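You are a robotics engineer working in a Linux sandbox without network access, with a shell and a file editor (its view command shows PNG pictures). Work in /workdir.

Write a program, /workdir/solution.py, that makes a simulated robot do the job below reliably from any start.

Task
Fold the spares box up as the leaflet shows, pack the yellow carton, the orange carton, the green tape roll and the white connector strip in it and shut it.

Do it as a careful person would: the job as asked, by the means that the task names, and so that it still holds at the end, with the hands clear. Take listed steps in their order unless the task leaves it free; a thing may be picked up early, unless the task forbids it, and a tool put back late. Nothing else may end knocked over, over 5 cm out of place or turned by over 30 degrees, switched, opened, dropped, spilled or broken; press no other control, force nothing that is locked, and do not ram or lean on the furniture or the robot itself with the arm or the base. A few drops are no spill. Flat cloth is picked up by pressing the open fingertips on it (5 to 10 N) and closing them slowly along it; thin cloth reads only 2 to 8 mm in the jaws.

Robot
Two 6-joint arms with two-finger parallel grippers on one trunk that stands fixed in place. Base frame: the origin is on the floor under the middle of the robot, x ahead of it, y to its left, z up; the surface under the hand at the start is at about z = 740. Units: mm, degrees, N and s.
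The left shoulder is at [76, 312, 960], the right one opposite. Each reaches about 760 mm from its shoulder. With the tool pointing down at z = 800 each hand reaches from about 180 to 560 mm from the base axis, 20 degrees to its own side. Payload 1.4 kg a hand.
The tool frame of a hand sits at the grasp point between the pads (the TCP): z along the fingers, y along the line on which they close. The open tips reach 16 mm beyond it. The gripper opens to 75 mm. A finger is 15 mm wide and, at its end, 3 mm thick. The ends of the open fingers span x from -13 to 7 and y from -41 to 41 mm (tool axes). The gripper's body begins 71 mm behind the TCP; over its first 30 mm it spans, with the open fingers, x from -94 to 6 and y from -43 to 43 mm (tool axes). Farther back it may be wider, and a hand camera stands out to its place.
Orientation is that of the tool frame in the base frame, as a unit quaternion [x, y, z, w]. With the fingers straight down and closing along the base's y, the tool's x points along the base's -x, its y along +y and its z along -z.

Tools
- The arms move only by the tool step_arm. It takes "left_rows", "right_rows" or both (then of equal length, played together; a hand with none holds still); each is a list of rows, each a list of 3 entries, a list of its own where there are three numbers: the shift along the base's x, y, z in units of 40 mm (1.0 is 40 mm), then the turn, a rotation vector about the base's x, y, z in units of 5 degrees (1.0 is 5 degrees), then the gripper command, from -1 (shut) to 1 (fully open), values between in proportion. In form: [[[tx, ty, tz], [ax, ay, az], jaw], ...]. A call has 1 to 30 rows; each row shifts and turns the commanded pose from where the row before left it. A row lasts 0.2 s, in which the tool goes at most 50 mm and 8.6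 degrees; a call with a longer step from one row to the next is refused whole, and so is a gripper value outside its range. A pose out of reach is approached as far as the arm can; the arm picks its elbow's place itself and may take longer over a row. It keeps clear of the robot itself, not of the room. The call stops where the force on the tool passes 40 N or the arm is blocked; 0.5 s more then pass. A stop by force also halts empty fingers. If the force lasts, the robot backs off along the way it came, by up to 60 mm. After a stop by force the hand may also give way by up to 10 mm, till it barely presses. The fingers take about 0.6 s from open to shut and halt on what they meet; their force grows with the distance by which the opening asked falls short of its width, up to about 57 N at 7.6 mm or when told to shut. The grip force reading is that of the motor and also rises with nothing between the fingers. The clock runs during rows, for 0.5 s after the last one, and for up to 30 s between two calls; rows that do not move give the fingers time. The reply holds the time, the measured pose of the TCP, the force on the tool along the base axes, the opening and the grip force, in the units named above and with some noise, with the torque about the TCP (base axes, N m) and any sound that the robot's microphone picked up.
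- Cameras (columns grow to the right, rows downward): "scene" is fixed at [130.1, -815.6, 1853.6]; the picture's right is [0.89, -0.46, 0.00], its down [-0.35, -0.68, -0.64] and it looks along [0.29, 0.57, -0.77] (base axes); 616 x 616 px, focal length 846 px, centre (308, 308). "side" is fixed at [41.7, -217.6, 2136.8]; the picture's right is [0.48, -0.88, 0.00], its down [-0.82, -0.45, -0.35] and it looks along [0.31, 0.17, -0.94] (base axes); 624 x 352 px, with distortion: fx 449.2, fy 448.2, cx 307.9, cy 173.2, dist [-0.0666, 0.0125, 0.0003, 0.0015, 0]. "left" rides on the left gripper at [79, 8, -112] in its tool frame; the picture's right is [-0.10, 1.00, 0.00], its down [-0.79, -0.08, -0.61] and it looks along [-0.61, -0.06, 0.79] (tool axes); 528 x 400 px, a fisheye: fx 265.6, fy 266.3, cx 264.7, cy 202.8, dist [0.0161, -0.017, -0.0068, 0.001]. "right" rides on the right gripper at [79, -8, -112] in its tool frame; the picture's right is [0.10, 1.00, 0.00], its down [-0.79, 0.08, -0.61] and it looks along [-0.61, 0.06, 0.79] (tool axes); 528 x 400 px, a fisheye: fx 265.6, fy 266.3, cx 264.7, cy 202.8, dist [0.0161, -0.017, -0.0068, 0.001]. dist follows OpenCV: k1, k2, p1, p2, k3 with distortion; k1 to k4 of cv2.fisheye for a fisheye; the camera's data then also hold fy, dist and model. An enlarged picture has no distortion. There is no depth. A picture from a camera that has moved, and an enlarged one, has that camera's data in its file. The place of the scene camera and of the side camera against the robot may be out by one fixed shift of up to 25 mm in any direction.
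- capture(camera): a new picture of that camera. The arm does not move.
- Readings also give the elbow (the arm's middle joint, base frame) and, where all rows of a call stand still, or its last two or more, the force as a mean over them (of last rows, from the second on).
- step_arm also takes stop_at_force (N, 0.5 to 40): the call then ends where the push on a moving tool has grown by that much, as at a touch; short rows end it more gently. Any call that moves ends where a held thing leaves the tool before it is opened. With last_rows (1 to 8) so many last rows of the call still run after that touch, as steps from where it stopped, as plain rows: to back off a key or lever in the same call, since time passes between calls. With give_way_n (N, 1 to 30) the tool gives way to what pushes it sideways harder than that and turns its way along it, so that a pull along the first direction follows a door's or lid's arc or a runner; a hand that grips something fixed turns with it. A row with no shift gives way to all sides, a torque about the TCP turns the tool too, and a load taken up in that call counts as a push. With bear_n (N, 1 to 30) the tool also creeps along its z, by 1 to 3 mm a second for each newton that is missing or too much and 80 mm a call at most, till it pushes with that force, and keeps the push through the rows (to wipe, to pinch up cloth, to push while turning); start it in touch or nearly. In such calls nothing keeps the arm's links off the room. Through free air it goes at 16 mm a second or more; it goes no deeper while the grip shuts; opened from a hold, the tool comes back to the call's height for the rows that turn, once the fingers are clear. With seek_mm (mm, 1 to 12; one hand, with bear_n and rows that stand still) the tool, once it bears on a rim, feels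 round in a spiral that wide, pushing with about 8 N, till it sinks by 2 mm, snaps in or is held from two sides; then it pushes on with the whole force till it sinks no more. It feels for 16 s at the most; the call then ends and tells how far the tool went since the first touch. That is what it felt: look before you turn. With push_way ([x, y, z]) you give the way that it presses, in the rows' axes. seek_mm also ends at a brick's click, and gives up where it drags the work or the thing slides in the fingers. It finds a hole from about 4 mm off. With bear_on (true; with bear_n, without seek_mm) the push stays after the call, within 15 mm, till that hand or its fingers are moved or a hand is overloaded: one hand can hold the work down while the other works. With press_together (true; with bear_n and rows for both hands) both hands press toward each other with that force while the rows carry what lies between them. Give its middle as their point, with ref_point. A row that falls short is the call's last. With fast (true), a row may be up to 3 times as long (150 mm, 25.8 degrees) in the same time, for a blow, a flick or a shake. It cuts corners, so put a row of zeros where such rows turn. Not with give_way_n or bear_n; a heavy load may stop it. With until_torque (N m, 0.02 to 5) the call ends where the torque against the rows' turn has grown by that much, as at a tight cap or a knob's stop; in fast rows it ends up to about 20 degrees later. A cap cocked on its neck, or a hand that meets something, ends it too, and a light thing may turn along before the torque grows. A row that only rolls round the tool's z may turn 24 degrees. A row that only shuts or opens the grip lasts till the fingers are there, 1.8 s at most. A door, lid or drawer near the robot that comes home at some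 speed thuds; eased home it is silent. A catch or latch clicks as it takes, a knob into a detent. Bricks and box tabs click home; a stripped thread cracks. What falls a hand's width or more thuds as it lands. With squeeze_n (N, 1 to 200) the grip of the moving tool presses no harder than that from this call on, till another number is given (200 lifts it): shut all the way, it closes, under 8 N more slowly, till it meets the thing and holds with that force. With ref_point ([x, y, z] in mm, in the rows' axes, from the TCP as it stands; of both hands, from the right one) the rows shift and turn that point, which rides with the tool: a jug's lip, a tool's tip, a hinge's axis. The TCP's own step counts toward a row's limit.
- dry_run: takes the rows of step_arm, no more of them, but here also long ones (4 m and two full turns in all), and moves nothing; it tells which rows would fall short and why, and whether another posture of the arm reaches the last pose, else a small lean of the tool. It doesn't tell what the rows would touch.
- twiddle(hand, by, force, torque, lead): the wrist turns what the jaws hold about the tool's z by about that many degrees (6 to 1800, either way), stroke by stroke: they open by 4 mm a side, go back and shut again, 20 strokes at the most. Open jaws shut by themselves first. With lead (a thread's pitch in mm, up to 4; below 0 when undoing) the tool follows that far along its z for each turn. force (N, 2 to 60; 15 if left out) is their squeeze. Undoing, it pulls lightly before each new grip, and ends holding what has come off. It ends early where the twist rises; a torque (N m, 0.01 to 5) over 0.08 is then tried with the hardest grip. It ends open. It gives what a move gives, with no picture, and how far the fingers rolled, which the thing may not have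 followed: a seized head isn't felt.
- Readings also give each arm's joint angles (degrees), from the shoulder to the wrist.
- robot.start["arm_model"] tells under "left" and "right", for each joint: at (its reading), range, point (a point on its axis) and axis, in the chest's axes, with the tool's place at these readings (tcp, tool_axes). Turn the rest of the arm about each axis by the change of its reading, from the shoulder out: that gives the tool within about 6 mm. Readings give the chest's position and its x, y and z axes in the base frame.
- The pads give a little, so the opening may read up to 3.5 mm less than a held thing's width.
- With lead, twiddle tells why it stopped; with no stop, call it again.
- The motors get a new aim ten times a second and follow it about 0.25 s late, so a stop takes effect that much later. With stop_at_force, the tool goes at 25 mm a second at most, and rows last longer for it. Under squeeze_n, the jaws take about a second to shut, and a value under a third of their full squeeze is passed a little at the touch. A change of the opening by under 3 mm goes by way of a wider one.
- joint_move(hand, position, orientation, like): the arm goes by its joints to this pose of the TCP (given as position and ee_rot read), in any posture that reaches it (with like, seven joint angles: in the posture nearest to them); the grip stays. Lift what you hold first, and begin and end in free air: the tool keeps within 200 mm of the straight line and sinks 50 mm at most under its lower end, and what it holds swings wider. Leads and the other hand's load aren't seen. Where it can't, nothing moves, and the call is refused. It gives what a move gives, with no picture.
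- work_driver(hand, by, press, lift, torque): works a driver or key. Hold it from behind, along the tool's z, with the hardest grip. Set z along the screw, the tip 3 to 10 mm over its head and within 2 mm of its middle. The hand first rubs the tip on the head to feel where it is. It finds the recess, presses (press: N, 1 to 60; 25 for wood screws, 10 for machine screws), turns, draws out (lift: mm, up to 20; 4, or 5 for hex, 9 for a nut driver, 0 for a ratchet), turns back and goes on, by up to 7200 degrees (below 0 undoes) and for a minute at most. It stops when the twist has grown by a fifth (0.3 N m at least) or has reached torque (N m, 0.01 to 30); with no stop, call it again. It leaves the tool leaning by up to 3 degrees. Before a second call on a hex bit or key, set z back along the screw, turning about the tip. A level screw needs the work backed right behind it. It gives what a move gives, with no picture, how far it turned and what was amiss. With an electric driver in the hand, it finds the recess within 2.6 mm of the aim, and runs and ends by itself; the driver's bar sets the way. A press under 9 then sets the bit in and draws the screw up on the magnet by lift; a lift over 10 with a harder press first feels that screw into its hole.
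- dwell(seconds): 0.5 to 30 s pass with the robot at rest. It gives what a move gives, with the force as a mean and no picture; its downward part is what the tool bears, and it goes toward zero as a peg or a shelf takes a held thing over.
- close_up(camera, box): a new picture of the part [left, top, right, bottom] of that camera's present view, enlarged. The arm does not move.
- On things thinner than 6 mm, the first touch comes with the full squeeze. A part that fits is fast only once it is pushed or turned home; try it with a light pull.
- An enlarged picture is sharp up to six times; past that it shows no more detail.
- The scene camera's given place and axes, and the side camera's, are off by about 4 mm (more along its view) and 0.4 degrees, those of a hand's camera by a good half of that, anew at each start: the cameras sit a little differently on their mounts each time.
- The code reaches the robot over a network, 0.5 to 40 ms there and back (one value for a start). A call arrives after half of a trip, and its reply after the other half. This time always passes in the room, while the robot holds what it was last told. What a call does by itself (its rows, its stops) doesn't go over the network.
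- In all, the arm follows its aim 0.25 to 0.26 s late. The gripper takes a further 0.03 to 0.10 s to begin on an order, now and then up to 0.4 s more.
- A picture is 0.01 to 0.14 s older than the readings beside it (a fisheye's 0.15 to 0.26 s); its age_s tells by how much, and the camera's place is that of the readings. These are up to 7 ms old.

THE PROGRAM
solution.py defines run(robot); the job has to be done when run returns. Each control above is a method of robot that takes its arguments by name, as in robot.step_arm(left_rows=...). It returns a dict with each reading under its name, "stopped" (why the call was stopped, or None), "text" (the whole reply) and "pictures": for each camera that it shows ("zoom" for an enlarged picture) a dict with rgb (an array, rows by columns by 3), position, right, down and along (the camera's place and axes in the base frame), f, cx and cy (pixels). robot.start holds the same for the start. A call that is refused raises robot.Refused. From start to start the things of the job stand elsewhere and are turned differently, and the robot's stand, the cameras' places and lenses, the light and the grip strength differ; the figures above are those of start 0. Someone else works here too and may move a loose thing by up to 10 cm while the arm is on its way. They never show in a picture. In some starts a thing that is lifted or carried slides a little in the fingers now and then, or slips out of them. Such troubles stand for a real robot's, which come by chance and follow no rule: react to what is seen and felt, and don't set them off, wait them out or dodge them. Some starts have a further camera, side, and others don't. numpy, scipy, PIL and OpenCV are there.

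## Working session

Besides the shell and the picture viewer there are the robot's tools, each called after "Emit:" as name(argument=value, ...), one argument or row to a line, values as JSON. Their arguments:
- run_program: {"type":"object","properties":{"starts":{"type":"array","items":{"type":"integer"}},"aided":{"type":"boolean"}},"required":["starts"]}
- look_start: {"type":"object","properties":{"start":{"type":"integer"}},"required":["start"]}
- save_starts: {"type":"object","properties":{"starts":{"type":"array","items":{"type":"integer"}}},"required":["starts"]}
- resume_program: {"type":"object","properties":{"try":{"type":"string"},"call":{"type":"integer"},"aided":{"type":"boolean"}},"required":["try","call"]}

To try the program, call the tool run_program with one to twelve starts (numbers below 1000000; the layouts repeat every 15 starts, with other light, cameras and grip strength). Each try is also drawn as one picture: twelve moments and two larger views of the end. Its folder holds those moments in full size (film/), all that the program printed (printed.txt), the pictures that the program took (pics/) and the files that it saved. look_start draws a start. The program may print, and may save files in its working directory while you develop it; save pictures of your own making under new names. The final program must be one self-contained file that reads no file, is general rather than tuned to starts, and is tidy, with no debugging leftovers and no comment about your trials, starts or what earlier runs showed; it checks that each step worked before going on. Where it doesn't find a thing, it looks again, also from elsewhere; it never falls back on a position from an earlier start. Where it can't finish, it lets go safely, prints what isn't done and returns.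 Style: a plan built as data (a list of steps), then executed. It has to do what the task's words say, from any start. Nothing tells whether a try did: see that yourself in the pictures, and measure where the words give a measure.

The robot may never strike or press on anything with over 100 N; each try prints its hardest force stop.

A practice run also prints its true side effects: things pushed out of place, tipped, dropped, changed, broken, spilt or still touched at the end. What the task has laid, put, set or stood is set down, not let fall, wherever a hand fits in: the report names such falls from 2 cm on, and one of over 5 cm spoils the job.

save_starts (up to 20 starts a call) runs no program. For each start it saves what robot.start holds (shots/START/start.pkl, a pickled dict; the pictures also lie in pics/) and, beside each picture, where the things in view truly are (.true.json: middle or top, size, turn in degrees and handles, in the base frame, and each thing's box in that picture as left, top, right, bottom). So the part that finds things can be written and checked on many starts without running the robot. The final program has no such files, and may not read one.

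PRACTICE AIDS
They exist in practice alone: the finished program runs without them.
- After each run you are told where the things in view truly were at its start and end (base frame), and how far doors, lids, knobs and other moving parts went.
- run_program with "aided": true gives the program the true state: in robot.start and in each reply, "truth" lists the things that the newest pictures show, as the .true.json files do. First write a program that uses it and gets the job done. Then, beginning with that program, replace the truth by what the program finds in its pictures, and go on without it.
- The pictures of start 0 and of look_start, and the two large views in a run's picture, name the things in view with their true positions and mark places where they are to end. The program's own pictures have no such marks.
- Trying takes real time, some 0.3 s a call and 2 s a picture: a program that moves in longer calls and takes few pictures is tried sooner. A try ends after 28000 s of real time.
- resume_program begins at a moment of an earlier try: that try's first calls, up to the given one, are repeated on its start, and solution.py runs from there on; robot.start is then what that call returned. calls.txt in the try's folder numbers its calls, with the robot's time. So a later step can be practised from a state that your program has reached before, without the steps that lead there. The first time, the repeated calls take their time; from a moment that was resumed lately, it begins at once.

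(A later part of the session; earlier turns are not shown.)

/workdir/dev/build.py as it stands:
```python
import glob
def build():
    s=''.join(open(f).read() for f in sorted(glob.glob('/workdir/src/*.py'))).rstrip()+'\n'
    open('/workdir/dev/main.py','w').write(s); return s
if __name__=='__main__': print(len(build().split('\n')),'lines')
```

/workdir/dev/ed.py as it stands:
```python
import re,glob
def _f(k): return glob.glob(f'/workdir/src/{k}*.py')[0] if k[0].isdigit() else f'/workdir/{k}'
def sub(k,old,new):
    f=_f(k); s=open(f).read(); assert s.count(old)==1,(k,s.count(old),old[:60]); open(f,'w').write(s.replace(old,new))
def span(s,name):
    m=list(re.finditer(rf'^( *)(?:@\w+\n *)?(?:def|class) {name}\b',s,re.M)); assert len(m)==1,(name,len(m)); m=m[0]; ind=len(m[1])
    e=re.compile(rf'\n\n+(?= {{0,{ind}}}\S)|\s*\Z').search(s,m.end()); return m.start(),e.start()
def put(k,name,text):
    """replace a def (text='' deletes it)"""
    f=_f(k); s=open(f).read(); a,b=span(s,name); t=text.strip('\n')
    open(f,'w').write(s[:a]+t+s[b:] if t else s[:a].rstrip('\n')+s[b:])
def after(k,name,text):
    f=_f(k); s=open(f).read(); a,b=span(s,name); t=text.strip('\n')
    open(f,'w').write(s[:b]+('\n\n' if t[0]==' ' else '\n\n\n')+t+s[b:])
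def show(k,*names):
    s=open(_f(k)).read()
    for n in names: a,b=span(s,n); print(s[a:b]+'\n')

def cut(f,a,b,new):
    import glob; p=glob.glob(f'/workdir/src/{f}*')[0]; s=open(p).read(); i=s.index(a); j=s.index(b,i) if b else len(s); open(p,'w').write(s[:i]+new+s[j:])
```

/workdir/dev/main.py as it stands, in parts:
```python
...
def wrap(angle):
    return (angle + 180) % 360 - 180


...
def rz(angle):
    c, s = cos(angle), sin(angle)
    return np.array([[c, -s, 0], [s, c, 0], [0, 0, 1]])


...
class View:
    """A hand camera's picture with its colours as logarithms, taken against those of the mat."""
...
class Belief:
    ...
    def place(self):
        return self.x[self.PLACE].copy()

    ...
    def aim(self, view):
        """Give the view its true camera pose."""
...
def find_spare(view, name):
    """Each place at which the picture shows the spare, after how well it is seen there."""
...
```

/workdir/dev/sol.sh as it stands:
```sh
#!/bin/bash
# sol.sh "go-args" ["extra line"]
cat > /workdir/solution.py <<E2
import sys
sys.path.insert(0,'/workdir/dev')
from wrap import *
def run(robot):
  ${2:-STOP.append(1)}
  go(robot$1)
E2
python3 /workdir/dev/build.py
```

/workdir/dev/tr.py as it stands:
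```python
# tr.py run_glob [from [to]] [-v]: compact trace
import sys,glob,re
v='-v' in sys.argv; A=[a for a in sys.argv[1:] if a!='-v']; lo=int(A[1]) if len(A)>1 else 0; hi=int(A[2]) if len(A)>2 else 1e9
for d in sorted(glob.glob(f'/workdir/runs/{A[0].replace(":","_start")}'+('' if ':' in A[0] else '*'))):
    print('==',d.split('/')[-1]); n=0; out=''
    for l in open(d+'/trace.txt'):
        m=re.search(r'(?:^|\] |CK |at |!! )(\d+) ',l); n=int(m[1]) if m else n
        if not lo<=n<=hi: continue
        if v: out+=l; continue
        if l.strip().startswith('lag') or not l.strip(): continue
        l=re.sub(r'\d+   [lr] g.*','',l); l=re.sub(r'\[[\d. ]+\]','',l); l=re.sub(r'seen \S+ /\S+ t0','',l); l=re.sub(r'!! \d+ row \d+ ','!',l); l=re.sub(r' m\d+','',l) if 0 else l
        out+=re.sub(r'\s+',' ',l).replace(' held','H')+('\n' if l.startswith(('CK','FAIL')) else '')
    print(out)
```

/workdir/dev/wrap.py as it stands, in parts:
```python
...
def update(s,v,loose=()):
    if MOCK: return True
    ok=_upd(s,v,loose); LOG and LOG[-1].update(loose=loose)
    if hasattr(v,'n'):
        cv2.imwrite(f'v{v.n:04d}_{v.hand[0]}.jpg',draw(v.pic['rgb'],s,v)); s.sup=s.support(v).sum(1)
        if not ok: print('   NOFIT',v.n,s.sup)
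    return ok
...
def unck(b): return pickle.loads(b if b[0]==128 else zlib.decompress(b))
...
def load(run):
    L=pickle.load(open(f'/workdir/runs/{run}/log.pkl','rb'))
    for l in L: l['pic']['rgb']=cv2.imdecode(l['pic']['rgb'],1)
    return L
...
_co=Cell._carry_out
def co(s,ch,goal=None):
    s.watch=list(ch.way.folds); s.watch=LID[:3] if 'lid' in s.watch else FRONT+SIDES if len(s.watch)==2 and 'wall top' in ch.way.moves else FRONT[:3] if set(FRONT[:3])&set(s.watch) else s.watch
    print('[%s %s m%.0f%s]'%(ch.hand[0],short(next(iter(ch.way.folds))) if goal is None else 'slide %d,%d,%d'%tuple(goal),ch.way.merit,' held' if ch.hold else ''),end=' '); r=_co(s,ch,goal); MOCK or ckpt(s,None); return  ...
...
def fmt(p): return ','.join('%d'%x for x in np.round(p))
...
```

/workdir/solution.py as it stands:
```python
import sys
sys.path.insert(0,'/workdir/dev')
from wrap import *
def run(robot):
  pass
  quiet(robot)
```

```bash
cd /workdir/dev && for s in 14 2 5 10; do echo "== $s"; grep -A12 "step 10" ../runs/109_start$s/trace.txt | grep -v "lag" | cut -c1-1100; done; ls ../runs/109_start14 | tail -30; cat pics.py
```

```text
== 14
CK 619 step 10
[l bw m27]    !! 662 row 4 (left): the held thing left the tool 
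669   l g0/45N(-1,-2,-5) l12 lf59 | g0/46N(-2,0,-2) l12 lf59 | g0/45N(-2,5,-4) bw38 l22 | g0/46N(-1,2,-2)F0,-3,0 bw91 l26 | g41/0N(-3,5,-1)F1,-5,-1 bw91 l34 | g74/0N(3,-3,4)F0,-4,-1 bw91 l55 lf58 | g74/0N(3,-3,4) bw91 l55 lf58 | g40/0N(0,3,-3) bw90 l56 lf58 | g40/1N(1,0,12)F0,2,0 bw86 l79 lf83 | g52/2N(-1,7,1) bw86 l79 lf84 | g22/0N(0,3,-2) bw88 l83 lf60 | g22/0N(-3,-1,3) bw90 l88 lf10 | g52/0N(-2,0,-2) bw90 l88 lf10 | g22/1N(1,-1,-3) bw85 l73 lf26
674 seen 378,-143,9 /379,-147,11 t0 bw=52/? l=47/52 lf=56/27 [139.5 208.4]
[l bw m27] 697   l g0/44N(-2,-3,-4) l52 | g0/45N(-3,1,-2) bw50 l52 | g0/46N(0,0,-1) bw50 l52 | g0/46N(0,-1,-1)F0,0,0 bw80 l58 lf27

FAILED at 697 the card does not give way
706 seen 378,-149,11 /379,-143,11 t0 bw=54/? l=44/53 lf=53/28 [161.5 267.9]
[l bw m27] 728   l g0/42N(-2,-3,-3) bw51 l53 | g0/46N(-2,0,-2) bw51 l53 | g0/46N(1,0,-3) bw51 l53 | g0/46N(0,0,0)F0,1,1 bw78 l59

FAILED at 728 the card does not give way
== 2
CK 620 step 10
[l bw m27] 647   l g0/44N(-5,-2,-4) l15 lf61 | g0/40N(-2,-2,-3) l15 lf61 | g0/40N(-1,8,-11) bw22 l40 | g0/41N(0,-1,2)F0,-3,1 bw90 l21 T7 | g40/0N(-1,3,4)F0,-4,0 bw90 l23 T7

FAILED at 647 the card does not give way
656 seen 362,-155,-1 /369,-149,1 t0 bw=44/46 l=24/22 lf=62/60 [249.  285.8]
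[l bw m27] 704   l g0/45N(-5,0,-4) l22 lf60 | g0/42N(0,-2,-2) bw46 l22 | g0/42N(1,-1,-3) bw46 l22 | g0/42N(-1,-1,2)F0,0,1 bw90 l32 | g40/1N(0,-4,8)F0,0,-1 bw90 l38 | g74/0N(1,3,-3)F0,0,-1 bw90 l62 lf60 | g74/0N(2,1,-1) bw90 l61 lf60 | g40/0N(1,1,-2) bw90 l59 lf60 | g40/1N(-1,1,-1)F1,3,0 bw87 l84 lf97 | g52/2N(6,0,-1) bw87 l84 lf104 | g22/0N(-1,2,-4) bw87 l84 lf92 | g22/0N(-5,-1,-2) bw88 l93 lf86 | g52/0N(-1,-2,-5) bw88 l94 lf86 | g22/0N(0,-1,-3) bw88 l94 lf86
707 seen 363,-163,0 /371,-159,1 t0 bw=85/88 l=95/94 lf=85/86 [91. 91.]
CK 707 step 11
CK 708 step 12
== 5
CK 896 step 10
[l bw m27] 943   l g0/42N(-6,-2,-3) l11 lf61 | g0/41N(-1,0,-3) l11 lf61 | g0/41N(-3,10,-12) bw21 l40 | g0/40N(3,-5,6)F1,-3,1 bw90 l33 | g40/0N(1,-4,7)F0,-1,-1 bw90 l38 | g74/0N(2,1,-4)F0,-3,-2 bw90 l63 lf60 | g74/0N(2,1,-3) bw90 l63 lf60 | g40/0N(-2,5,1) bw90 l62 lf60 | g40/0N(-1,1,1)F1,1,1 bw87 l84 lf94 | g52/2N(5,3,-2) bw87 l85 lf102 | g22/0N(-4,4,-2) bw87 l85 lf91 | g22/1N(-6,1,-2) bw88 l93 lf85 | g52/0N(-3,1,-3) bw88 l94 lf85 | g22/0N(-3,2,-1) bw88 l94 lf85
948 seen 361,-143,2 /363,-137,4 t0 bw=81/88 l=99/94 lf=60/85 [90.  96.2]
CK 948 step 11
CK 949 step 12
== 10
CK 627 step 10
[l bw m24]    !! 670 row 4 (left): the held thing left the tool 
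677   l g0/43N(-2,-2,-2) l8 lf61 | g0/43N(-3,-1,0) l8 lf61 | g0/42N(-4,4,-5) bw47 l19 | g0/42N(0,7,-4)F1,-3,0 bw91 l22 | g40/0N(-1,10,-5)F0,-5,-1 bw91 l29 | g74/0N(-1,-4,3)F0,-5,-1 bw91 l59 lf60 | g74/0N(0,-3,3) bw90 l59 lf60 | g40/0N(1,2,3) bw90 l59 lf60 | g40/0N(-1,2,2)F1,2,0 bw86 l84 lf94 | g57/3N(-4,6,-2) bw87 l85 lf102 | g22/0N(-2,1,-4) bw87 l90 lf89 | g22/0N(-5,0,-1) bw88 l94 lf85 | g57/0N(-2,1,-5) bw88 l94 lf85 | g22/0N(0,-1,-1) bw88 l94 lf85
680 seen 321,-183,3 /325,-181,3 t0 bw=83/88 l=98/94 lf=85/85 [97.5 98.7]
CK 680 step 11
CK 681 step 12
v0486_r.jpg
v0497_r.jpg
v0505_r.jpg
v0524_l.jpg
v0536_r.jpg
v0544_r.jpg
v0546_r.jpg
v0565_l.jpg
v0577_r.jpg
v0585_r.jpg
v0587_r.jpg
v0592_r.jpg
v0595_r.jpg
v0597_l.jpg
v0619_l.jpg
v0622_r.jpg
v0624_l.jpg
v0650_r.jpg
v0672_l.jpg
v0674_l.jpg
v0677_r.jpg
v0679_l.jpg
v0704_r.jpg
v0706_r.jpg
v0709_r.jpg
v0711_l.jpg
v0735_r.jpg
v0737_r.jpg
v0740_r.jpg
v0742_l.jpg
# pics.py cols size run:start:n,n ...
import sys,glob,cv2,numpy as np
cols,S=int(sys.argv[1]),int(sys.argv[2]); ims=[]
for a in sys.argv[3:]:
    r,s,ns=a.split(':')
    for n in ns.split(','):
        for f in glob.glob(f'/workdir/runs/{r}_start{s}/v{int(n):04d}_*.jpg'):
            i=cv2.resize(cv2.imread(f),(S,S*400//528),interpolation=cv2.INTER_AREA); i=(255*(i/255.)**.75).astype('u1'); cv2.putText(i,f'{s}:{n}',(3,14),0,.5,(0,255,255),1); ims.append(i)
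ims+=[ims[0]*0]*(-len(ims)%cols); cv2.imwrite('/workdir/dev/a.png',np.vstack([np.hstack(ims[i:i+cols]) for i in range(0,len(ims),cols)]))
```

```bash
cd /workdir/dev && python3 pics.py 3 420 109:14:650,672,674,677,679 109:2:656
```

```text
(no output)
```

View /workdir/dev/a.png

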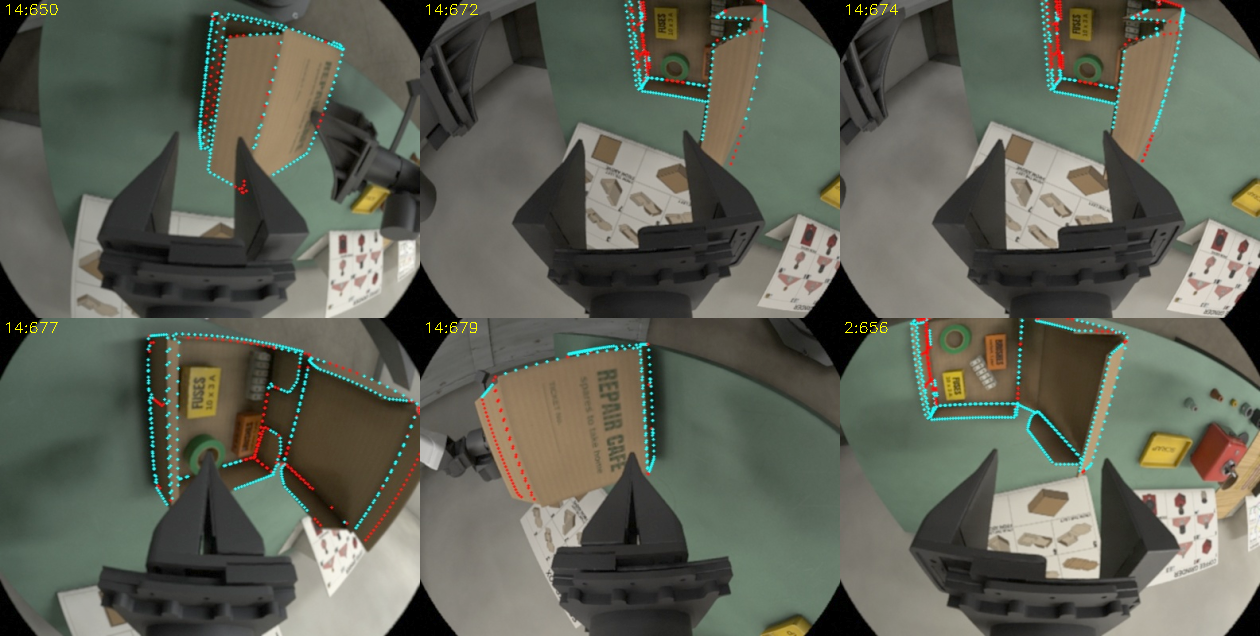

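```bash
cd /workdir/dev && cat sheet.py; ls ../runs/109_start14/pics | head -5; ./sol.sh ",'109_start14',619,verb={11:[1]}" "STOP.append(1); EACH.update(cam='scene',k=-22); AT[0]=-40"
```

```text
import sys,glob,cv2,numpy as np,os
# sheet.py [run] [pattern] [cols] [size]
run=sys.argv[1] if len(sys.argv)>1 and sys.argv[1]!='-' else os.path.basename(sorted(glob.glob('/workdir/runs/*'))[-1])
pat=sys.argv[2] if len(sys.argv)>2 else '*'; cols=int(sys.argv[3]) if len(sys.argv)>3 else 4; S=int(sys.argv[4]) if len(sys.argv)>4 else 400
fs=sorted(set(sum([glob.glob(f'/workdir/runs/{run}*/v{p}.jpg') for p in pat.split(',')],[]))); ims=[cv2.imread(f) for f in fs]
H=max(int(S*i.shape[0]/i.shape[1]) for i in ims); cols=min(cols,len(fs))
W=np.zeros(((len(fs)+cols-1)//cols*H,cols*S,3),'u1')
for k,(f,i) in enumerate(zip(fs,ims)):
    i=cv2.resize(i,(S,int(S*i.shape[0]/i.shape[1])),interpolation=cv2.INTER_AREA); i=(255*(i/255.)**.75).astype('u1')
    cv2.putText(i,(f.split('/')[-2].split('start')[-1]+':' if '*' in run else '')+os.path.basename(f)[1:-4],(3,14),0,.45,(0,255,255),1); W[k//cols*H:k//cols*H+i.shape[0],k%cols*S:k%cols*S+S]=i
cv2.imwrite('/workdir/dev/a.png',W); print(len(fs),W.shape)
000_left.json
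000_left.png
000_right.json
000_right.png
000_scene.json
2008 lines
```

Emit:
resume_program(
  try="109_start14",
  call=619,
  aided=true,
)

```text
start 14: the program ran to its end; ended at 1649 s after 65 calls; force stops 1, the hardest at 40 N; side effects: none; picture: runs/110_start14/film.png
truly, at the start (base frame, mm): spares box middle [443.0, -263.0, 741.0], turned -14.0 degrees; yellow carton middle [357.0, 113.0, 749.0], turned 131.0 degrees; spares box inside top [443.0, -261.0, 743.0], turned -14.0 degrees; orange carton middle [723.0, 91.0, 749.0], turned -16.0 degrees; green tape roll middle [465.0, 114.0, 749.0], turned 155.0 degrees; white connector strip middle [542.0, 188.0, 748.0], turned -163.0 degrees; brass thumb nut middle [355.0, 515.0, 747.0], turned -90.0 degrees; spares box left side middle [335.0, -236.0, 741.0], turned to 0.0 degrees (shut 90.0, open 0.0); rusty burr middle [355.0, 425.0, 755.0], turned -90.0 degrees; ring burr middle [355.0, 590.0, 752.0], turned -90.0 degrees; coffee grinder middle [495.0, 515.0, 808.0], turned -90.0 degrees; spares box left back ear middle [361.0, -134.0, 741.0], turned to 0.0 degrees (shut 90.0, open 0.0); spares box back wall middle [468.0, -160.0, 741.0], turned to -0.0 degrees (shut 90.0, open 0.0); spares box left front ear middle [309.0, -341.0, 741.0], turned to -0.0 degrees (shut 90.0, open 0.0); spares box front wall middle [417.0, -366.0, 741.0], turned to -0.0 degrees (shut 90.0, open 0.0); new burr middle [400.0, 355.0, 755.0], turned -90.0 degrees
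truly, at the end (base frame, mm): spares box middle [378.0, -142.0, 741.0], turned 13.0 degrees; yellow carton middle [358.0, -178.0, 752.0], turned -169.0 degrees; spares box inside top [377.0, -141.0, 743.0], turned 13.0 degrees; orange carton middle [400.0, -92.0, 752.0], turned -167.0 degrees; green tape roll middle [431.0, -151.0, 752.0], turned 114.0 degrees; white connector strip middle [322.0, -104.0, 751.0], turned -168.0 degrees; spares box left front ear middle [339.0, -231.0, 766.0], turned to 89.6 degrees (shut 90.0, open 0.0); rusty burr middle [355.0, 425.0, 755.0], turned -90.0 degrees; spares box wall top middle [395.0, -219.0, 790.0], turned to 81.2 degrees (shut 90.0, open 0.0); new burr middle [400.0, 355.0, 755.0], turned -90.0 degrees; spares box front wall middle [396.0, -222.0, 766.0], turned to 89.5 degrees (shut 90.0, open 0.0); spares box inner wall middle [394.0, -215.0, 767.0], turned to 97.8 degrees (shut 90.0, open 0.0); spares box lid flap middle [393.0, -212.0, 768.0], turned to 88.9 degrees (shut 90.0, open 0.0); spares box left lid wing middle [308.0, -156.0, 774.0], turned to 126.9 degrees (shut 90.0, open 0.0); spares box left side middle [293.0, -162.0, 766.0], turned to 89.3 degrees (shut 90.0, open 0.0); spares box lid middle [376.0, -137.0, 788.0], turned to 91.2 degrees (shut 90.0, open 0.0)
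truly, parts that move: spares box left side turns from 90 (shut) to 0 (open) degrees: 0 at the start, 0 to 141.6 on the way, 89.3 at the end; spares box left back ear turns from 90 (shut) to 0 (open) degrees: 0 at the start, -11.7 to 140.9 on the way, 89.6 at the end; spares box back wall turns from 90 (shut) to 0 (open) degrees: -0 at the start, -1 to 90.7 on the way, 89.6 at the end; spares box left front ear turns from 90 (shut) to 0 (open) degrees: -0 at the start, -11.5 to 140.3 on the way, 89.6 at the end; spares box front wall turns from 90 (shut) to 0 (open) degrees: -0 at the start, -0.2 to 90.5 on the way, 89.5 at the end; spares box wall top turns from 90 (shut) to 0 (open) degrees: -0 at the start, -0.6 to 88.6 on the way, 81.2 at the end; spares box right side turns from 90 (shut) to 0 (open) degrees: 0 at the start, 0 to 142.2 on the way, 89.3 at the end; spares box inner wall turns from 90 (shut) to 0 (open) degrees: 0 at the start, 0 to 111.2 on the way, 97.8 at the end
[l bw m27] 658 @-67,92 g40/1 d-1,-3,0 F0,0,1 bw86 l70 lf65
660 @-61,86 g40/1 d0,-3,-1 F0,1,0 bw85 l73 lf75
662 @-58,79 g40/1 d0,-4,-2 F0,1,0 bw85 l75 lf80
664 @-60,64 g40/1 d0,-2,1 F1,2,0 bw86 l79 lf83
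666 @-64,49 g40/1 d1,0,12 F1,2,0 bw86 l79 lf85
   !! 667 row 4 (left): the held thing left the tool 
      lag l 1,3,-1,2,2,-2 mm -10,3,-27 q 35,45,118,-27,56,62 g52/52
670 @52,56 g52/0 d-2,5,-3 F0,0,-4 bw88 l83 lf94
672 @-66,90 g22/0 d-1,3,2 F0,0,0 bw87 l83 lf92
674 @-66,51 g22/0 d-3,0,14 F0,0,-5 bw89 l84 lf94
677 @108,94 g52/0 d-1,0,2 F0,0,0 bw90 l91 lf89
679 @-66,110 g22/0 d-1,-2,2 F0,0,0 bw90 l91 lf89
679   l g0/45N(-2,-1,-3) l12 lf59 | g0/46N(-2,0,-2) l12 lf59 | g0/47N(-3,5,-4) bw38 l22 | g0/45N(-1,2,-1)F0,-3,0 bw91 l25 | g40/0N(-3,4,-2)F1,-5,-1 bw91 l35 | g74/0N(2,-2,3)F0,-4,-1 bw91 l56 lf58 | g74/0N(2,-2,3) bw91 l56 lf58 | g40/0N(1,3,-3) bw90 l56 lf58 | g40/0N(1,0,12)F1,2,0 bw86 l79 lf85 | g52/0N(-2,5,-3) bw88 l83 lf94 | g22/0N(-1,3,2) bw87 l83 lf92 | g22/0N(-3,-2,-3) bw90 l91 lf89 | g52/0N(-1,0,2) bw90 l91 lf89 | g22/0N(-1,-2,2) bw90 l91 lf89
683 seen 381,-145,12 /378,-142,13 t0 bw=85/90 l=95/91 lf=85/89 [96.  96.2]
CK 683 step 11
CK 684 step 12
```

```bash
cd /workdir/dev && python3 sheet.py 110 '0650*,06[5-7]*se,0683*' 4 330
```

```text
12 (990, 1320, 3)
```

View /workdir/dev/a.png

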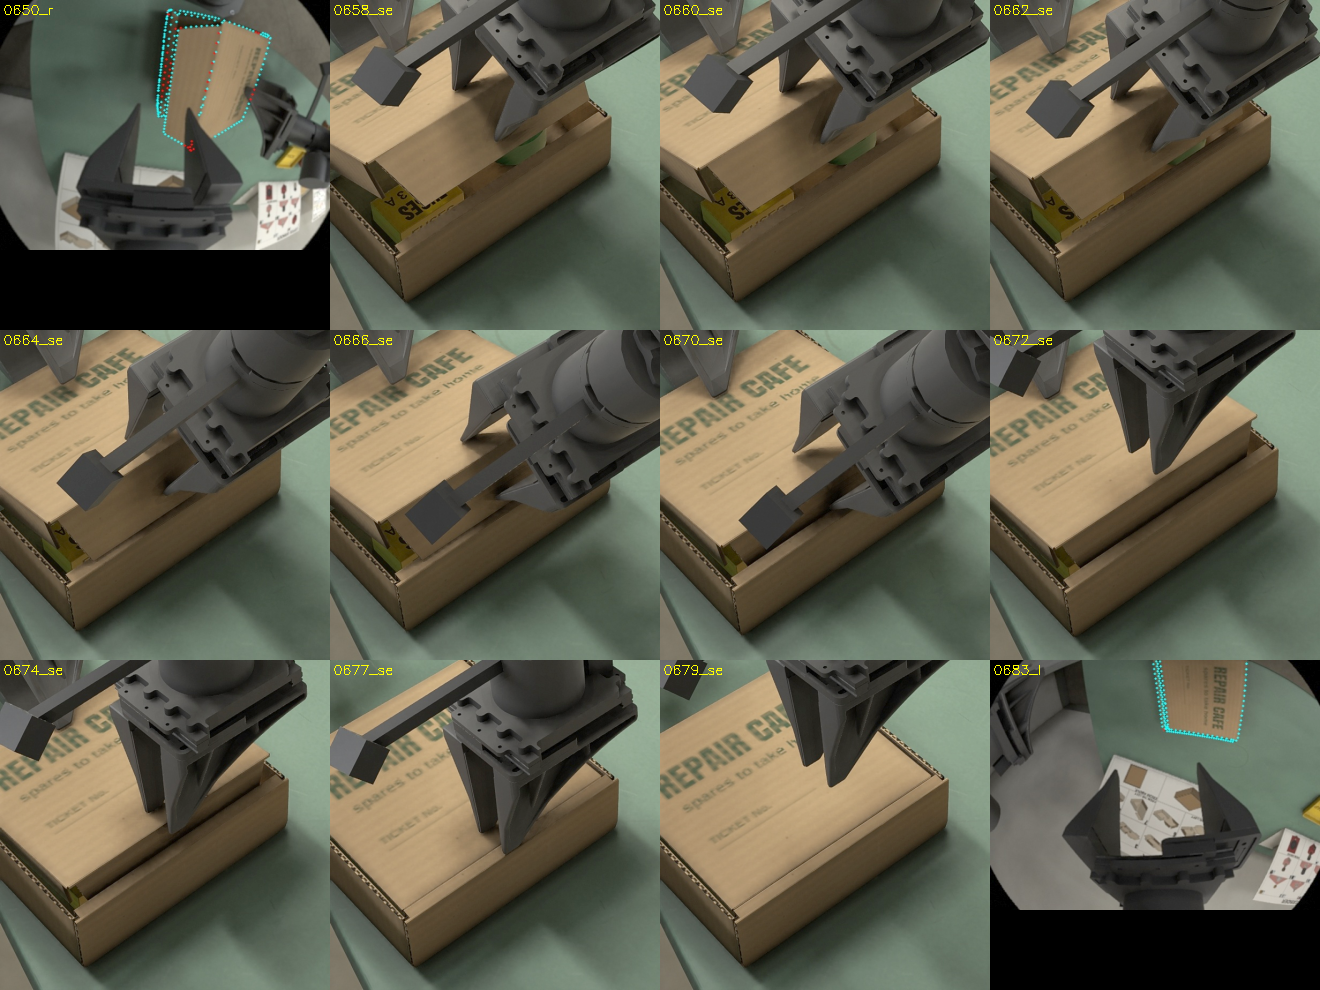

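```bash
cd /workdir/dev && python3 tr.py 109 | grep -E "==|step (7|9)|lw" | cut -c1-900
```

```text
== 109_start10
[r llw m76] 355 llw=12/12 [r llw m133] 371 llw=24/25 [r llw m366] 383 llw=67/66 [l llw m466H] 397 llw=81/? [l llw m466H] 408 llw=106/? [r slide 388,-298,-2 m20] 418 l=0/? [r rlw m166] 434 rlw=31/33 [r rlw m260] !(right): theH thing left the tool  451 rlw=61/63 [l rlw m458H] 466 rlw=94/? CK 466 step 7 
[r pick white t0 l24 s0] 507 True gap 19.5 285,186,68 / 284,165,-113 z777 t3 -> box -42,-30,0 515 357,-320,-1 / 357,-322,178 z751 t0 [r pick green t0 l0 s0] 528 True gap 48.0 264,-43,109 / 264,-45,-92 z790 t0 -> box -42,44,300 537 357,-243,298 / 352,-243,111 z752 t0 [r pick yello t0 l24 s0] 560 True gap 33.4 362,167,21 / 340,148,-160 z771 t3 -> box 42,-30,0 568 432,-323,-2 / 428,-327,177 z752 t0 [r pick orang t270 l34 s0] 580 True gap 56.4 487,102,100 / 470,92,-81 z771 t1 -> box 21,34,180 588 421,-259,178 / 421,-267,-4 z752 t0 CK 591 step 9 
== 109_start14
[r llw m76] 315 llw=11/13 [r slide 450,-255,1 m20] 322 l=0/? [r llw m110] 336 llw=21/22 [r llw m300] 348 llw=52/54 [l llw m466H] 361 llw=80/? [l llw m446H] 370 llw=106/? [r slide 436,-294,5 m20] 380 l=0/? [r rlw m166] 397 rlw=31/34 [r rlw m260] !(right): theH thing left the tool  415 rlw=62/63 [l rlw m458H] 431 rlw=93/? CK 431 step 7 
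[r pick yello t180 l0 s0] 474 True gap 33.4 361,113,131 / 354,110,131 z781 t1 -> box -42,-30,180 482 399,-323,186 / 398,-320,-174 z752 t0 [r pick green t30 l34 s0] 495 True gap 46.0 470,110,90 / 454,89,154 z773 t1 -> box 42,-20,330 503 478,-304,336 / 486,-300,108 z752 t0 [l pick white t0 l15 s0] 515 True gap 19.2 550,188,16 / 521,187,-162 z777 t2 -> table 350,70,0 522 350,70,0 / 336,75,-180 z748 t0 [r pick white t0 l12 s0] 534 True gap 19.4 342,75,180 / 322,70,-180 z781 t2 -> box -42,44,0 542 392,-247,6 / 381,-248,-174 z751 t0 [l pick orang t180 l46 s16] 556 True gap 28.5 725,88,163 / 697,105,-17 z764 t1 -> table 350,70,60 563 350,70,60 / 341,68,-119 z749 t0 [r pick orang t0 l24 s0] 575 True gap 28.8 345,69,60 / 331,45,-119 z780 t2 -> box 42,44,0 583 473,-239,6 / 463,-237,-174 z752 t0 CK 585 step 9 
== 109_start2
[r slide 430,-237,0 m20] 302 l=0/? [r llw m76] 316 llw=13/13 [r llw m304] 328 llw=45/47 [r llw m354] !(right): force 40 N  342 llw=67/67 [l llw m466H] 355 llw=80/? [l llw m466H] 365 llw=106/? [r slide 432,-249,10 m20] 375 l=0/? [r rlw m166] 392 rlw=29/31 [r rlw m254] !(right): theH thing left the tool  !(right): theH thing left the tool  !(right): theH thing left the tool  418 rlw=56/58 [l rlw m478H] 434 rlw=91/? CK 434 step 7 
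[r pick green t0 l24 s0] 476 True gap 47.5 408,128,90 / 399,112,121 z774 t2 -> box -42,-20,0 484 403,-269,12 / 409,-264,80 z752 t0 [l pick orang t270 l34 s0] 496 True gap 56.7 554,115,44 / 534,144,44 z776 t1 -> box -21,44,0 504 408,-201,12 / 419,-193,11 z752 t0 [l pick yello t90 l0 s0] 517 True gap 51.3 525,189,176 / 523,202,176 z785 t1 -> table 315,105,120 524 315,105,120 / 320,110,121 z749 t0 [r pick yello t0 l12 s0] 536 True gap 33.6 314,112,120 / 319,103,122 z779 t1 -> box 42,-30,0 544 484,-262,12 / 492,-254,14 z752 t0 [l pick white t180 l46 s16] 556 True gap 19.2 741,184,0 / 714,200,1 z763 t1 -> table 315,105,60 563 315,105,60 / 317,107,-119 z748 t0 [r pick white t0 l24 s0] 575 True gap 19.5 320,119,59 / 304,85,-120 z777 t3 -> box 42,34,30 583 471,-198,42 / 462,-206,-138 z751 t0 CK 585 step 9 
== 109_start5
[r slide 425,-327,-11 m20] 306 l=0/? [r llw m94] 321 llw=17/17 [r llw m368] 333 llw=64/65 [r llw m456H] 352 llw=75/75 [r llw m478H] 365 llw=76/76 [r llw m478H] 387 llw=76/76 [r llw m478H] 401 llw=76/76 [r llw m466H] 413 llw=76/76 [r llw m466H] 425 llw=76/76 [r llw m478H] 436 llw=76/76 [r llw m466H] 449 llw=77/77 FAILED at 449 the left lid wing does not stay folded 
457 llw=77/? [r llw m478H] 475 llw=77/77 [r llw m466H] 489 llw=77/77 [r llw m466H] 502 llw=76/77 [r llw m478H] 524 llw=77/77 [r llw m480H] 537 llw=76/77 [r llw m466H] 550 llw=76/77 [r llw m466H] 563 llw=76/77 [r llw m480H] 576 llw=76/77 [l llw m444H] 595 llw=104/? [r slide 444,-334,1 m20] 605 l=0/? [r rlw m168] 623 rlw=29/31 FAILED at 623 the right lid wing does not stay folded 
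630 rlw=29/? [r rlw m253] 646 rlw=59/61 [r rlw m456H] 664 rlw=91/92 CK 664 step 7 
[r pick green t120 l0 s0] 708 True gap 47.1 316,112,188 / 310,114,-114 z782 t1 -> box -42,44,210 716 390,-271,207 / 386,-263,58 z752 t0 [l pick yello t0 l0 s0] 739 True gap 33.6 403,238,86 / 393,245,-91 z792 t0 -> table 350,70,0 746 350,70,0 / 345,79,-179 z749 t0 [r pick yello t0 l24 s0] 758 True gap 33.4 352,73,180 / 325,75,-180 z782 t1 -> box 42,44,0 766 470,-277,-4 / 465,-271,177 z752 t0 [l pick white t0 l30 s0] 778 True gap 19.2 514,220,34 / 490,217,36 z780 t0 -> table 350,70,0 784 350,70,0 / 346,72,2 z748 t0 [r pick white t0 l12 s0] 796 False gap 40.1 357,65,0 / 433,38,2 z748 t0 [r pick white t0 l12 s0] 798 False gap 75.2 0,0,0 / 433,38,2 z748 t0 [r pick white t180 l24 s0] 809 True gap 19.3 437,29,1 / 414,37,1 z779 t1 -> box -42,-30,180 817 387,-348,177 / 385,-340,-1 z751 t0 [l pick orang t270 l30 s0] 831 True gap 56.6 610,132,71 / 586,147,73 z777 t1 -> table 350,35,0 838 350,35,0 /
```

```bash
cd /workdir/dev && python3 tr.py 109:5 334 425 -v | cut -c1-200; python3 tr.py 109:5 577 600 -v | cut -c1-200;  python3 tr.py 109:5 646 664 -v | cut -c1-200; python3 tr.py 109:14 349 371 -v | cut -c1-200; python3 tr.py 109:14 416 431 -v | cut -c1-200; python3 tr.py 109:5 830 870 -v | cut -c1-200
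```

```text
== 109_start5
[r llw m456 held] 348   r g0/43N(-2,2,15) llw127 | g0/43N(1,2,2) llw75
352 seen 425,-325,-12 /426,-318,-12 t0 llw=75/75 [129.5 155.1]
[r llw m478 held] 361   r g0/42N(-4,4,14) llw128 | g0/43N(2,2,2) llw76
365 seen 426,-326,-12 /427,-318,-12 t0 llw=76/76 [129.5 155.9]
[r llw m478 held] 383   r g0/38N(-11,2,22) llw104 | g0/38N(2,2,2) llw76
387 seen 431,-331,-10 /433,-324,-10 t0 llw=76/76 [133.  158.8]
[r llw m478 held] 396   r g0/41N(-5,1,20) llw119 | g0/41N(1,4,2) llw76
401 seen 434,-332,-10 /435,-324,-9 t0 llw=76/76 [131.5 158.3]
[r llw m466 held] 409   r g0/38N(-7,1,15) llw121 | g0/38N(-1,-1,-2) llw76
413 seen 435,-332,-10 /436,-325,-9 t0 llw=76/76 [135.  161.8]
[r llw m466 held] 421   r g0/38N(-7,1,15) llw124 | g0/38N(-1,-2,-1) llw76
425 seen 435,-333,-10 /436,-325,-9 t0 llw=76/76 [133.5 164.1]

== 109_start5
[l llw m444 held] 592   l g0/43N(10,-1,-4) llw172 | g0/43N(-5,4,-6) llw103
595 seen 445,-335,-6 /447,-324,-6 t0 llw=104/? [160.  184.4]

== 109_start5
646 seen 449,-321,2 /450,-317,2 t0 rlw=59/61 [167.  178.4]
[r rlw m456 held] 662   r g0/27N(-7,-1,-5) rlw153 | g0/27N(-1,3,-1) rlw92
664 seen 435,-321,-2 /433,-314,-1 t0 rlw=91/92 [134.5 156.9]
CK 664 step 7

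== 109_start14
[l llw m466 held] 359   l g0/46N(6,2,3) llw134 | g0/45N(1,2,-3) llw80
361 seen 457,-267,-3 /456,-257,-3 t0 llw=80/? [197. 224.]
[l llw m446 held] 368   l g0/46N(9,0,-1) llw172 | g0/46N(1,2,-4) llw103
370 seen 457,-264,-3 /456,-257,-3 t0 llw=106/? [165.5 185.1]

== 109_start14
[l rlw m458 held] 429   l g0/46N(-5,2,-4) rlw158 | g0/46N(-3,1,-7) rlw94
431 seen 435,-289,6 /437,-283,7 t0 rlw=93/? [181.1 209.1]
CK 431 step 7

== 109_start5
[l pick orang t270 l30 s0] 831 True gap 56.6 610,132,71 / 586,147,73 z777 t1 -> table 350,35,0 838 350,35,0 / 347,41,0 z749 t0
[r pick orang t0 l12 s0] 850 True gap 29.1 351,34,180 / 334,37,0 z783 t1 -> box 42,44,0 858 471,-276,-3 / 468,-272,-3 z771 t0
CK 860 step 9
[r slide 368,-138,4 m20] 865   r g44/0N(-7,3,-3) | g2/56N(-1,3,-3) | g44/0N(2,6,3)
   NOFIT 867 [  3.5 145.2]
   NOFIT 867 [ 21.5 168. ]
867 seen 371,-143,4 /369,-134,5 t0 l=0/? [162.8 271.2]
```

```bash
cd /workdir/dev && python3 - <<'EOF'
from ed import *
sub('dev/wrap.py',"def co(s,ch,goal=None):\n","NCO=[99999]\ndef co(s,ch,goal=None):\n    NCO[0]-=1\n    if NCO[0]<0: raise StopIteration\n")
EOF
cat ../src/20_arm.py | sed -n 1,99p | grep -n -A14 -E "^(FINGER_BALLS|JOINT_STIFF)" | cut -c1-150; ls ../runs/109_start5/pics | head -9; ./sol.sh ",'109_start5',333,verb={7:[130,'scene']}" "STOP.append(1); NCO[0]=3; AT[0]=190"
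```

```text
8:JOINT_STIFFNESS = np.array([80.0, 80, 80, 10, 10, 10]) * RAD  # N m per degree
9-TIP = np.array([0.0, 0.0, 16.0])  # the fingertips in the tool frame
10-PALM = np.array([-94.0, 0.0, -87.0])  # the far edge of the gripper's body, from the fingertips
11-WRIST_TO_TIP = np.array([44.0, 0.0, 182.3])
12-UPPER_ARM, FOREARM = 264.0, 252.24
13-JAW_OPEN = 75.0
14-
15-Chain = namedtuple('Chain', 'tip rot points axes wrist')
16-
17-
18-def forward(hand, q):
19-    """Fingertip pose, with a point on each joint's axis and that axis."""
20-    s = SIDE[hand]
21-    root = np.array([60.0, 300 * s, 960])
22-    swing = rz(-s * q[0])
--
63:FINGER_BALLS = np.array(_row_of_balls((1, 2, -6), (1, 12, -78), 6, 5)
64-                        + _row_of_balls((-8, 2, -6), (-86, 12, -78), 6, 7))
65-HAND_BALLS = np.array(
66-    [[x, y, -96, 13] for x in (-82, -57, -31, -6) for y in (-31, 0, 31)]
67-    + _row_of_balls((-44, 0, -125), (-44, 0, -200), 31, 4)
68-    + _row_of_balls((0, 0, -140), (60, 0, -140), 9, 3) + [[88, 0, -139, 26]])
69-WRIST_BALLS = np.array([[65, 0, 0, 46], [25, 0, 50, 44], [0, 0, 74, 44]], float)
70-
71-
72-def hand_balls(tip, rot, gap):
73-    """Balls (x, y, z, radius) that fill the gripper and its camera."""
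74-    finger = FINGER_BALLS + (0, gap / 2, 0, 0)
75-    balls = np.vstack([finger, finger * (1, -1, 1, 1), HAND_BALLS])
76-    balls[:, :3] = balls[:, :3] @ rot.T + tip
77-    return balls
000_left.json
000_left.png
000_right.json
000_right.png
000_scene.json
000_scene.png
000_side.json
000_side.png
005_left.json
2008 lines
```

Emit:
resume_program(
  try="109_start5",
  call=333,
  aided=true,
)

```text
start 5: the program ran to its end; ended at 982 s after 61 calls; force stops 0; side effects: sb box lid is still touched; picture: runs/111_start5/film.png
truly, at the start (base frame, mm): spares box middle [470.0, -282.0, 741.0], turned -6.0 degrees; yellow carton middle [394.0, 245.0, 749.0], turned -91.0 degrees; spares box inside top [471.0, -280.0, 743.0], turned -6.0 degrees; orange carton middle [607.0, 140.0, 749.0], turned 73.0 degrees; green tape roll middle [311.0, 117.0, 749.0], turned -114.0 degrees; white connector strip middle [508.0, 228.0, 748.0], turned 36.0 degrees; spares box left back ear middle [372.0, -165.0, 741.0], turned to 0.0 degrees (shut 90.0, open 0.0); spares box left side middle [360.0, -270.0, 741.0], turned to 0.0 degrees (shut 90.0, open 0.0); spares box left lid wing middle [393.0, -63.0, 741.0], turned to 0.0 degrees (shut 90.0, open 0.0); spares box back wall middle [482.0, -177.0, 741.0], turned to -0.0 degrees (shut 90.0, open 0.0); rusty burr middle [355.0, 425.0, 755.0], turned -90.0 degrees; brass thumb nut middle [355.0, 515.0, 747.0], turned -90.0 degrees; spares box lid middle [493.0, -77.0, 741.0], turned to 0.0 degrees (shut 90.0, open 0.0); spares box left front ear middle [349.0, -377.0, 741.0], turned to -0.0 degrees (shut 90.0, open 0.0); ring burr middle [355.0, 590.0, 752.0], turned -90.0 degrees; new burr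 middle [400.0, 355.0, 755.0], turned -90.0 degrees
truly, at the end (base frame, mm): spares box middle [431.0, -323.0, 742.0], turned -10.0 degrees; yellow carton middle [394.0, 245.0, 749.0], turned -91.0 degrees; spares box inside top [431.0, -322.0, 743.0], turned -10.0 degrees; orange carton middle [607.0, 140.0, 749.0], turned 73.0 degrees; green tape roll middle [311.0, 117.0, 749.0], turned -114.0 degrees; white connector strip middle [508.0, 228.0, 748.0], turned 36.0 degrees; spares box left lid wing middle [383.0, -102.0, 759.0], turned to 74.7 degrees (shut 90.0, open 0.0); spares box lid flap middle [486.0, -26.0, 742.0], turned to 0.5 degrees (shut 90.0, open 0.0); spares box lid middle [468.0, -120.0, 741.0], turned to 0.0 degrees (shut 90.0, open 0.0); spares box back wall middle [450.0, -219.0, 742.0], turned to -0.1 degrees (shut 90.0, open 0.0); spares box left back ear middle [387.0, -232.0, 765.0], turned to 82.5 degrees (shut 90.0, open 0.0); spares box right back ear middle [506.0, -251.0, 766.0], turned to 76.4 degrees (shut 90.0, open 0.0); spares box right lid wing middle [568.0, -135.0, 742.0], turned to 1.2 degrees (shut 90.0, open 0.0); spares box left side middle [346.0, -308.0, 766.0], turned to 90.0 degrees (shut 90.0, open 0.0); spares box right side middle [517.0, -339.0, 766.0], turned to 89.2 degrees (shut 90.0, open 0.0); spares box wall top middle [417.0, -400.0, 790.0], turned to 85.7 degrees (shut 90.0, open 0.0)
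truly, parts that move: spares box left back ear turns from 90 (shut) to 0 (open) degrees: 0 at the start, -4.8 to 140 on the way, 82.5 at the end; spares box left side turns from 90 (shut) to 0 (open) degrees: 0 at the start, 0 to 137.8 on the way, 90 at the end; spares box left lid wing turns from 90 (shut) to 0 (open) degrees: 0 at the start, 0 to 126 on the way, 74.7 at the end; spares box back wall turns from 90 (shut) to 0 (open) degrees: -0 at the start, -4.9 to 4.4 on the way, -0.1 at the end; spares box lid turns from 90 (shut) to 0 (open) degrees: 0 at the start, -0.3 to 4.6 on the way, 0 at the end; spares box left front ear turns from 90 (shut) to 0 (open) degrees: -0 at the start, -4.7 to 139.3 on the way, 89.6 at the end; spares box front wall turns from 90 (shut) to 0 (open) degrees: -0 at the start, -0.3 to 90.5 on the way, 89.4 at the end; spares box wall top turns from 90 (shut) to 0 (open) degrees: -0 at the start, -0.6 to 95.3 on the way, 85.7 at the end
[r llw m456 held] 350   r g0/43N(-4,2,16) llw124 | g0/43N(1,2,2) llw74
354 seen 425,-326,-12 /426,-319,-12 t0 llw=74/74 [132. 157.]
[r llw m478 held] 365   r g0/43N(-4,4,16) llw126 | g0/43N(0,2,0) llw75
369 seen 426,-327,-12 /427,-319,-12 t0 llw=75/75 [127.5 152.5]
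[r llw m478 held] 390   r g0/40N(-5,2,18) llw118 | g0/40N(1,3,2) llw75
394 seen 430,-330,-11 /431,-323,-10 t0 llw=75/75 [132.  156.2]
```

```bash
cd /workdir/dev && python3 sheet.py 111 '*ssc' 3 380
```

```text
9 (1140, 1140, 3)
```

View /workdir/dev/a.png

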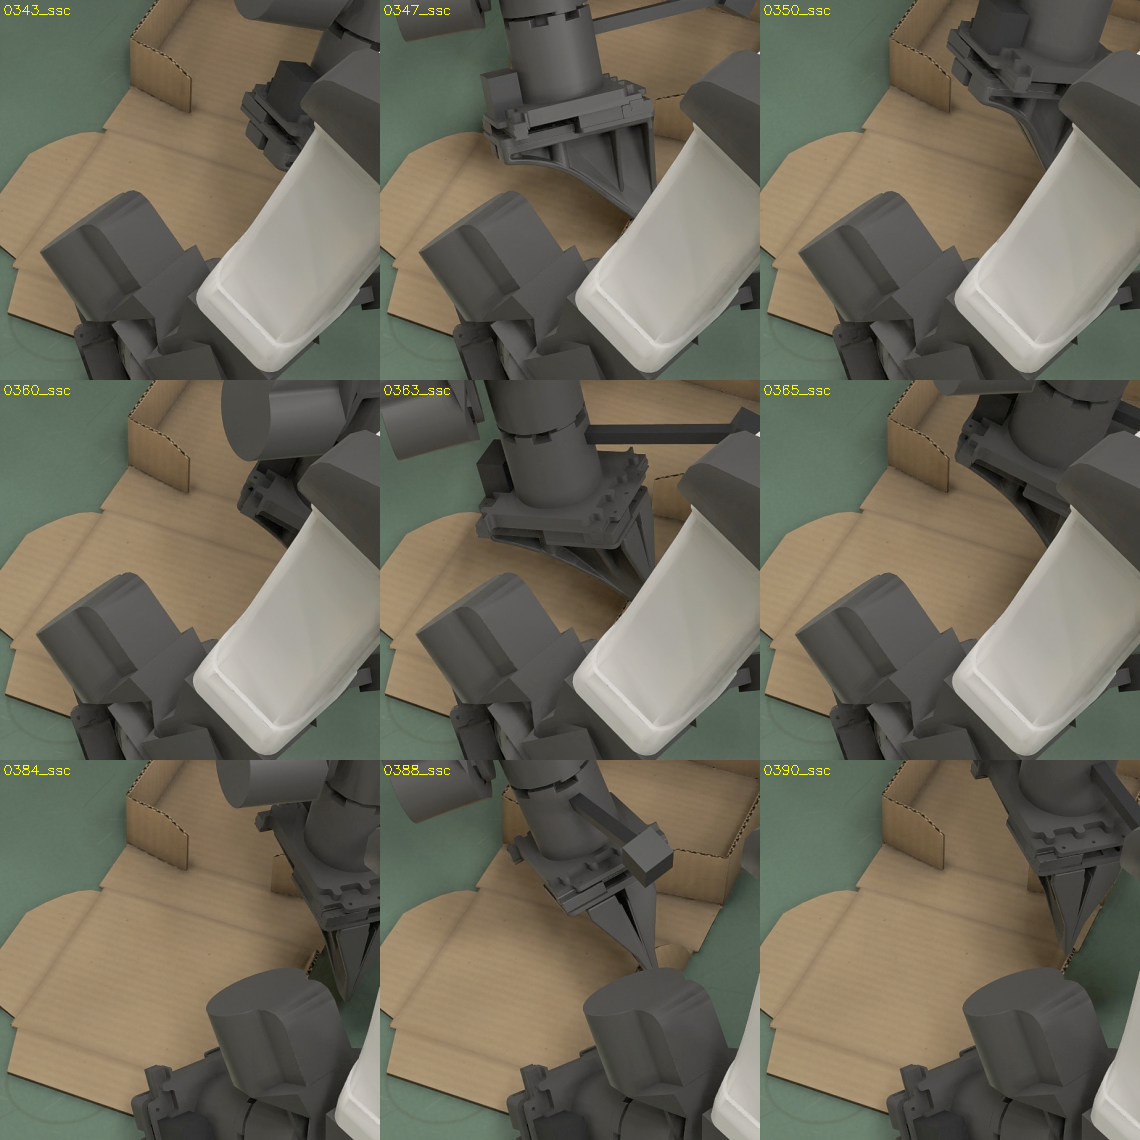

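```bash
cd /workdir/dev && export OMP_NUM_THREADS=1 OPENBLAS_NUM_THREADS=1 && python3 - <<'EOF'
from wrap import *
for r,ns in (('109_start5',(352,365,387,595)),('109_start14',(361,370)),('109_start2',(355,365))):
    K=pickle.load(open(f'/workdir/runs/{r}/ck.pkl','rb'))
    for n in ns:
        c,_=unck(K[n]); p=c.belief.place; print(r,n,c.holder,(c.arms[c.holder].goal.tip-[*p[:2],740])@rz(p[2]))
K=pickle.load(open('/workdir/runs/109_start5/ck.pkl','rb')); c,_=unck(K[860]); print(c.packed)
for l in load('109_start5'):
    if 760<l['n']<861:
        v=View(l['pic'],l['hand'],l['motors'],l['way']); B=pickle.loads(l['belief']); B.update(v); B.aim(v)
        print(l['n'],B.place,[(round(q,1),fmt((p-B.place)@rz(B.place[2]))) for q,p in find_spare(v,'yellow carton')])
EOF
```

```text
109_start5 352 left [-54.9 264.3   4.8]
109_start5 365 left [-55.3 264.9   4.8]
109_start5 387 left [-53.5 266.1   4.8]
109_start5 595 right [1.2 3.1 4.8]
109_start14 361 right [-4.9  9.9  4.8]
109_start14 370 right [-5.   7.5  4.8]
109_start2 355 right [-6.6  7.6  4.8]
109_start2 365 right [-6.3  7.3  4.8]
{'green tape roll': array([-42.4,  45.9, 197.7]), 'white connector strip': array([-44.2, -28.9,   1.4]), 'yellow carton': array([ 34.3,  40.2, 181.4]), 'orange carton': array([ 42.8,  44.8, 177.7])}
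768 [ 427.1 -318.2   -3.5] [(np.float64(13.5), '35,41,0')]
771 [ 427.1 -318.2   -3.5] []
786 [ 428.3 -318.5   -3.4] []
789 [ 428.6 -318.5   -3.4] [(np.float64(4.0), '41,38,163')]
798 [ 428.1 -318.5   -3.4] [(np.float64(4.1), '40,38,163')]
800 [ 428.1 -318.1   -3.4] []
802 [ 428.3 -318.2   -3.4] []
811 [ 430.3 -320.5   -2.8] [(np.float64(8.8), '37,44,179')]
819 [ 429.8 -320.9   -2.9] [(np.float64(13.5), '35,43,0')]
821 [ 429.2 -320.6   -3. ] [(np.float64(13.9), '35,44,183')]
824 [ 429.1 -320.4   -3. ] [(np.float64(9.3), '125,632,96')]
840 [ 429.  -320.3   -3.2] []
843 [ 428.5 -320.1   -3.2] [(np.float64(5.8), '38,35,2')]
852 [ 426.7 -317.8   -3.4] [(np.float64(0.1), '35,41,183')]
860 [ 428.2 -318.    -3.4] []
```

```bash
cd /workdir/dev && python3 pics.py 2 528 109:5:824,852; cat sp.py
```

```text
# sp.py runs... : spare finder against the truth; odd crops in a.png
import sys,glob; sys.path.insert(0,'/workdir/dev')
import build; build.build()
from wrap import *
crops=[]; N=[0,0,0]; E=[]
def crop(l,q,t):
    im=cv2.copyMakeBorder(l['pic']['rgb'][...,::-1],60,60,60,60,0); x,y=np.clip(q,0,(527,399)).astype(int); c=im[y:y+120,x:x+120].copy(); cv2.putText(c,t,(1,10),0,.36,(0,255,255)); crops.append(c)
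for pat in sys.argv[1:]:
  for run in sorted(glob.glob(f'/workdir/runs/{pat}*')):
    run=os.path.basename(run); L=load(run); ck=pickle.load(open(f'/workdir/runs/{run}/ck.pkl','rb')); B0=unck(ck[min(ck)])[0].belief if ck else None; del ck
    for l in L:
        B=pickle.loads(l['belief']); B=B0 if not B.place.any() else B
        if B is None or not l['truth']: continue
        v=View(l['pic'],l['hand'],l['motors'],l['way']); B.aim(v)
        for n in SPARES:
            t=l['truth'].get(n); hit=False
            for q,p in find_spare(v,n):
                if q<=3: continue
                if t and length(p[:2]-t['centre'][:2])<35: hit=True; N[0]+=1; E.append(p[:2]-t['centre'][:2])
                else: N[1]+=1; crop(l,v.project(np.array([*p[:2],750])),'F%s %s:%d q%d'%(n[0],run[:3],l['n'],q))
            if t and not hit:
                r=v.project(spare_rim(n,[*t['centre'][:2],t['yaw']])+(t['centre'][2]-740)*UP)
                if t['centre'][2]<756 and v.sample(v.clear,r[None]).min()>.9 and length(v.eye-t['centre'])<330: N[2]+=1; crop(l,r.mean(0),'m%s %s:%d'%(n[0],run[:3],l['n']))
print('hits,false,missed',N,np.std(E,0))
crops=sorted(crops,key=lambda c:0)[:60]; crops+=[crops[0]*0]*(-len(crops)%12)
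cv2.imwrite('/workdir/dev/a.png',np.vstack([np.hstack(crops[i:i+12]) for i in range(0,len(crops),12)]))
```

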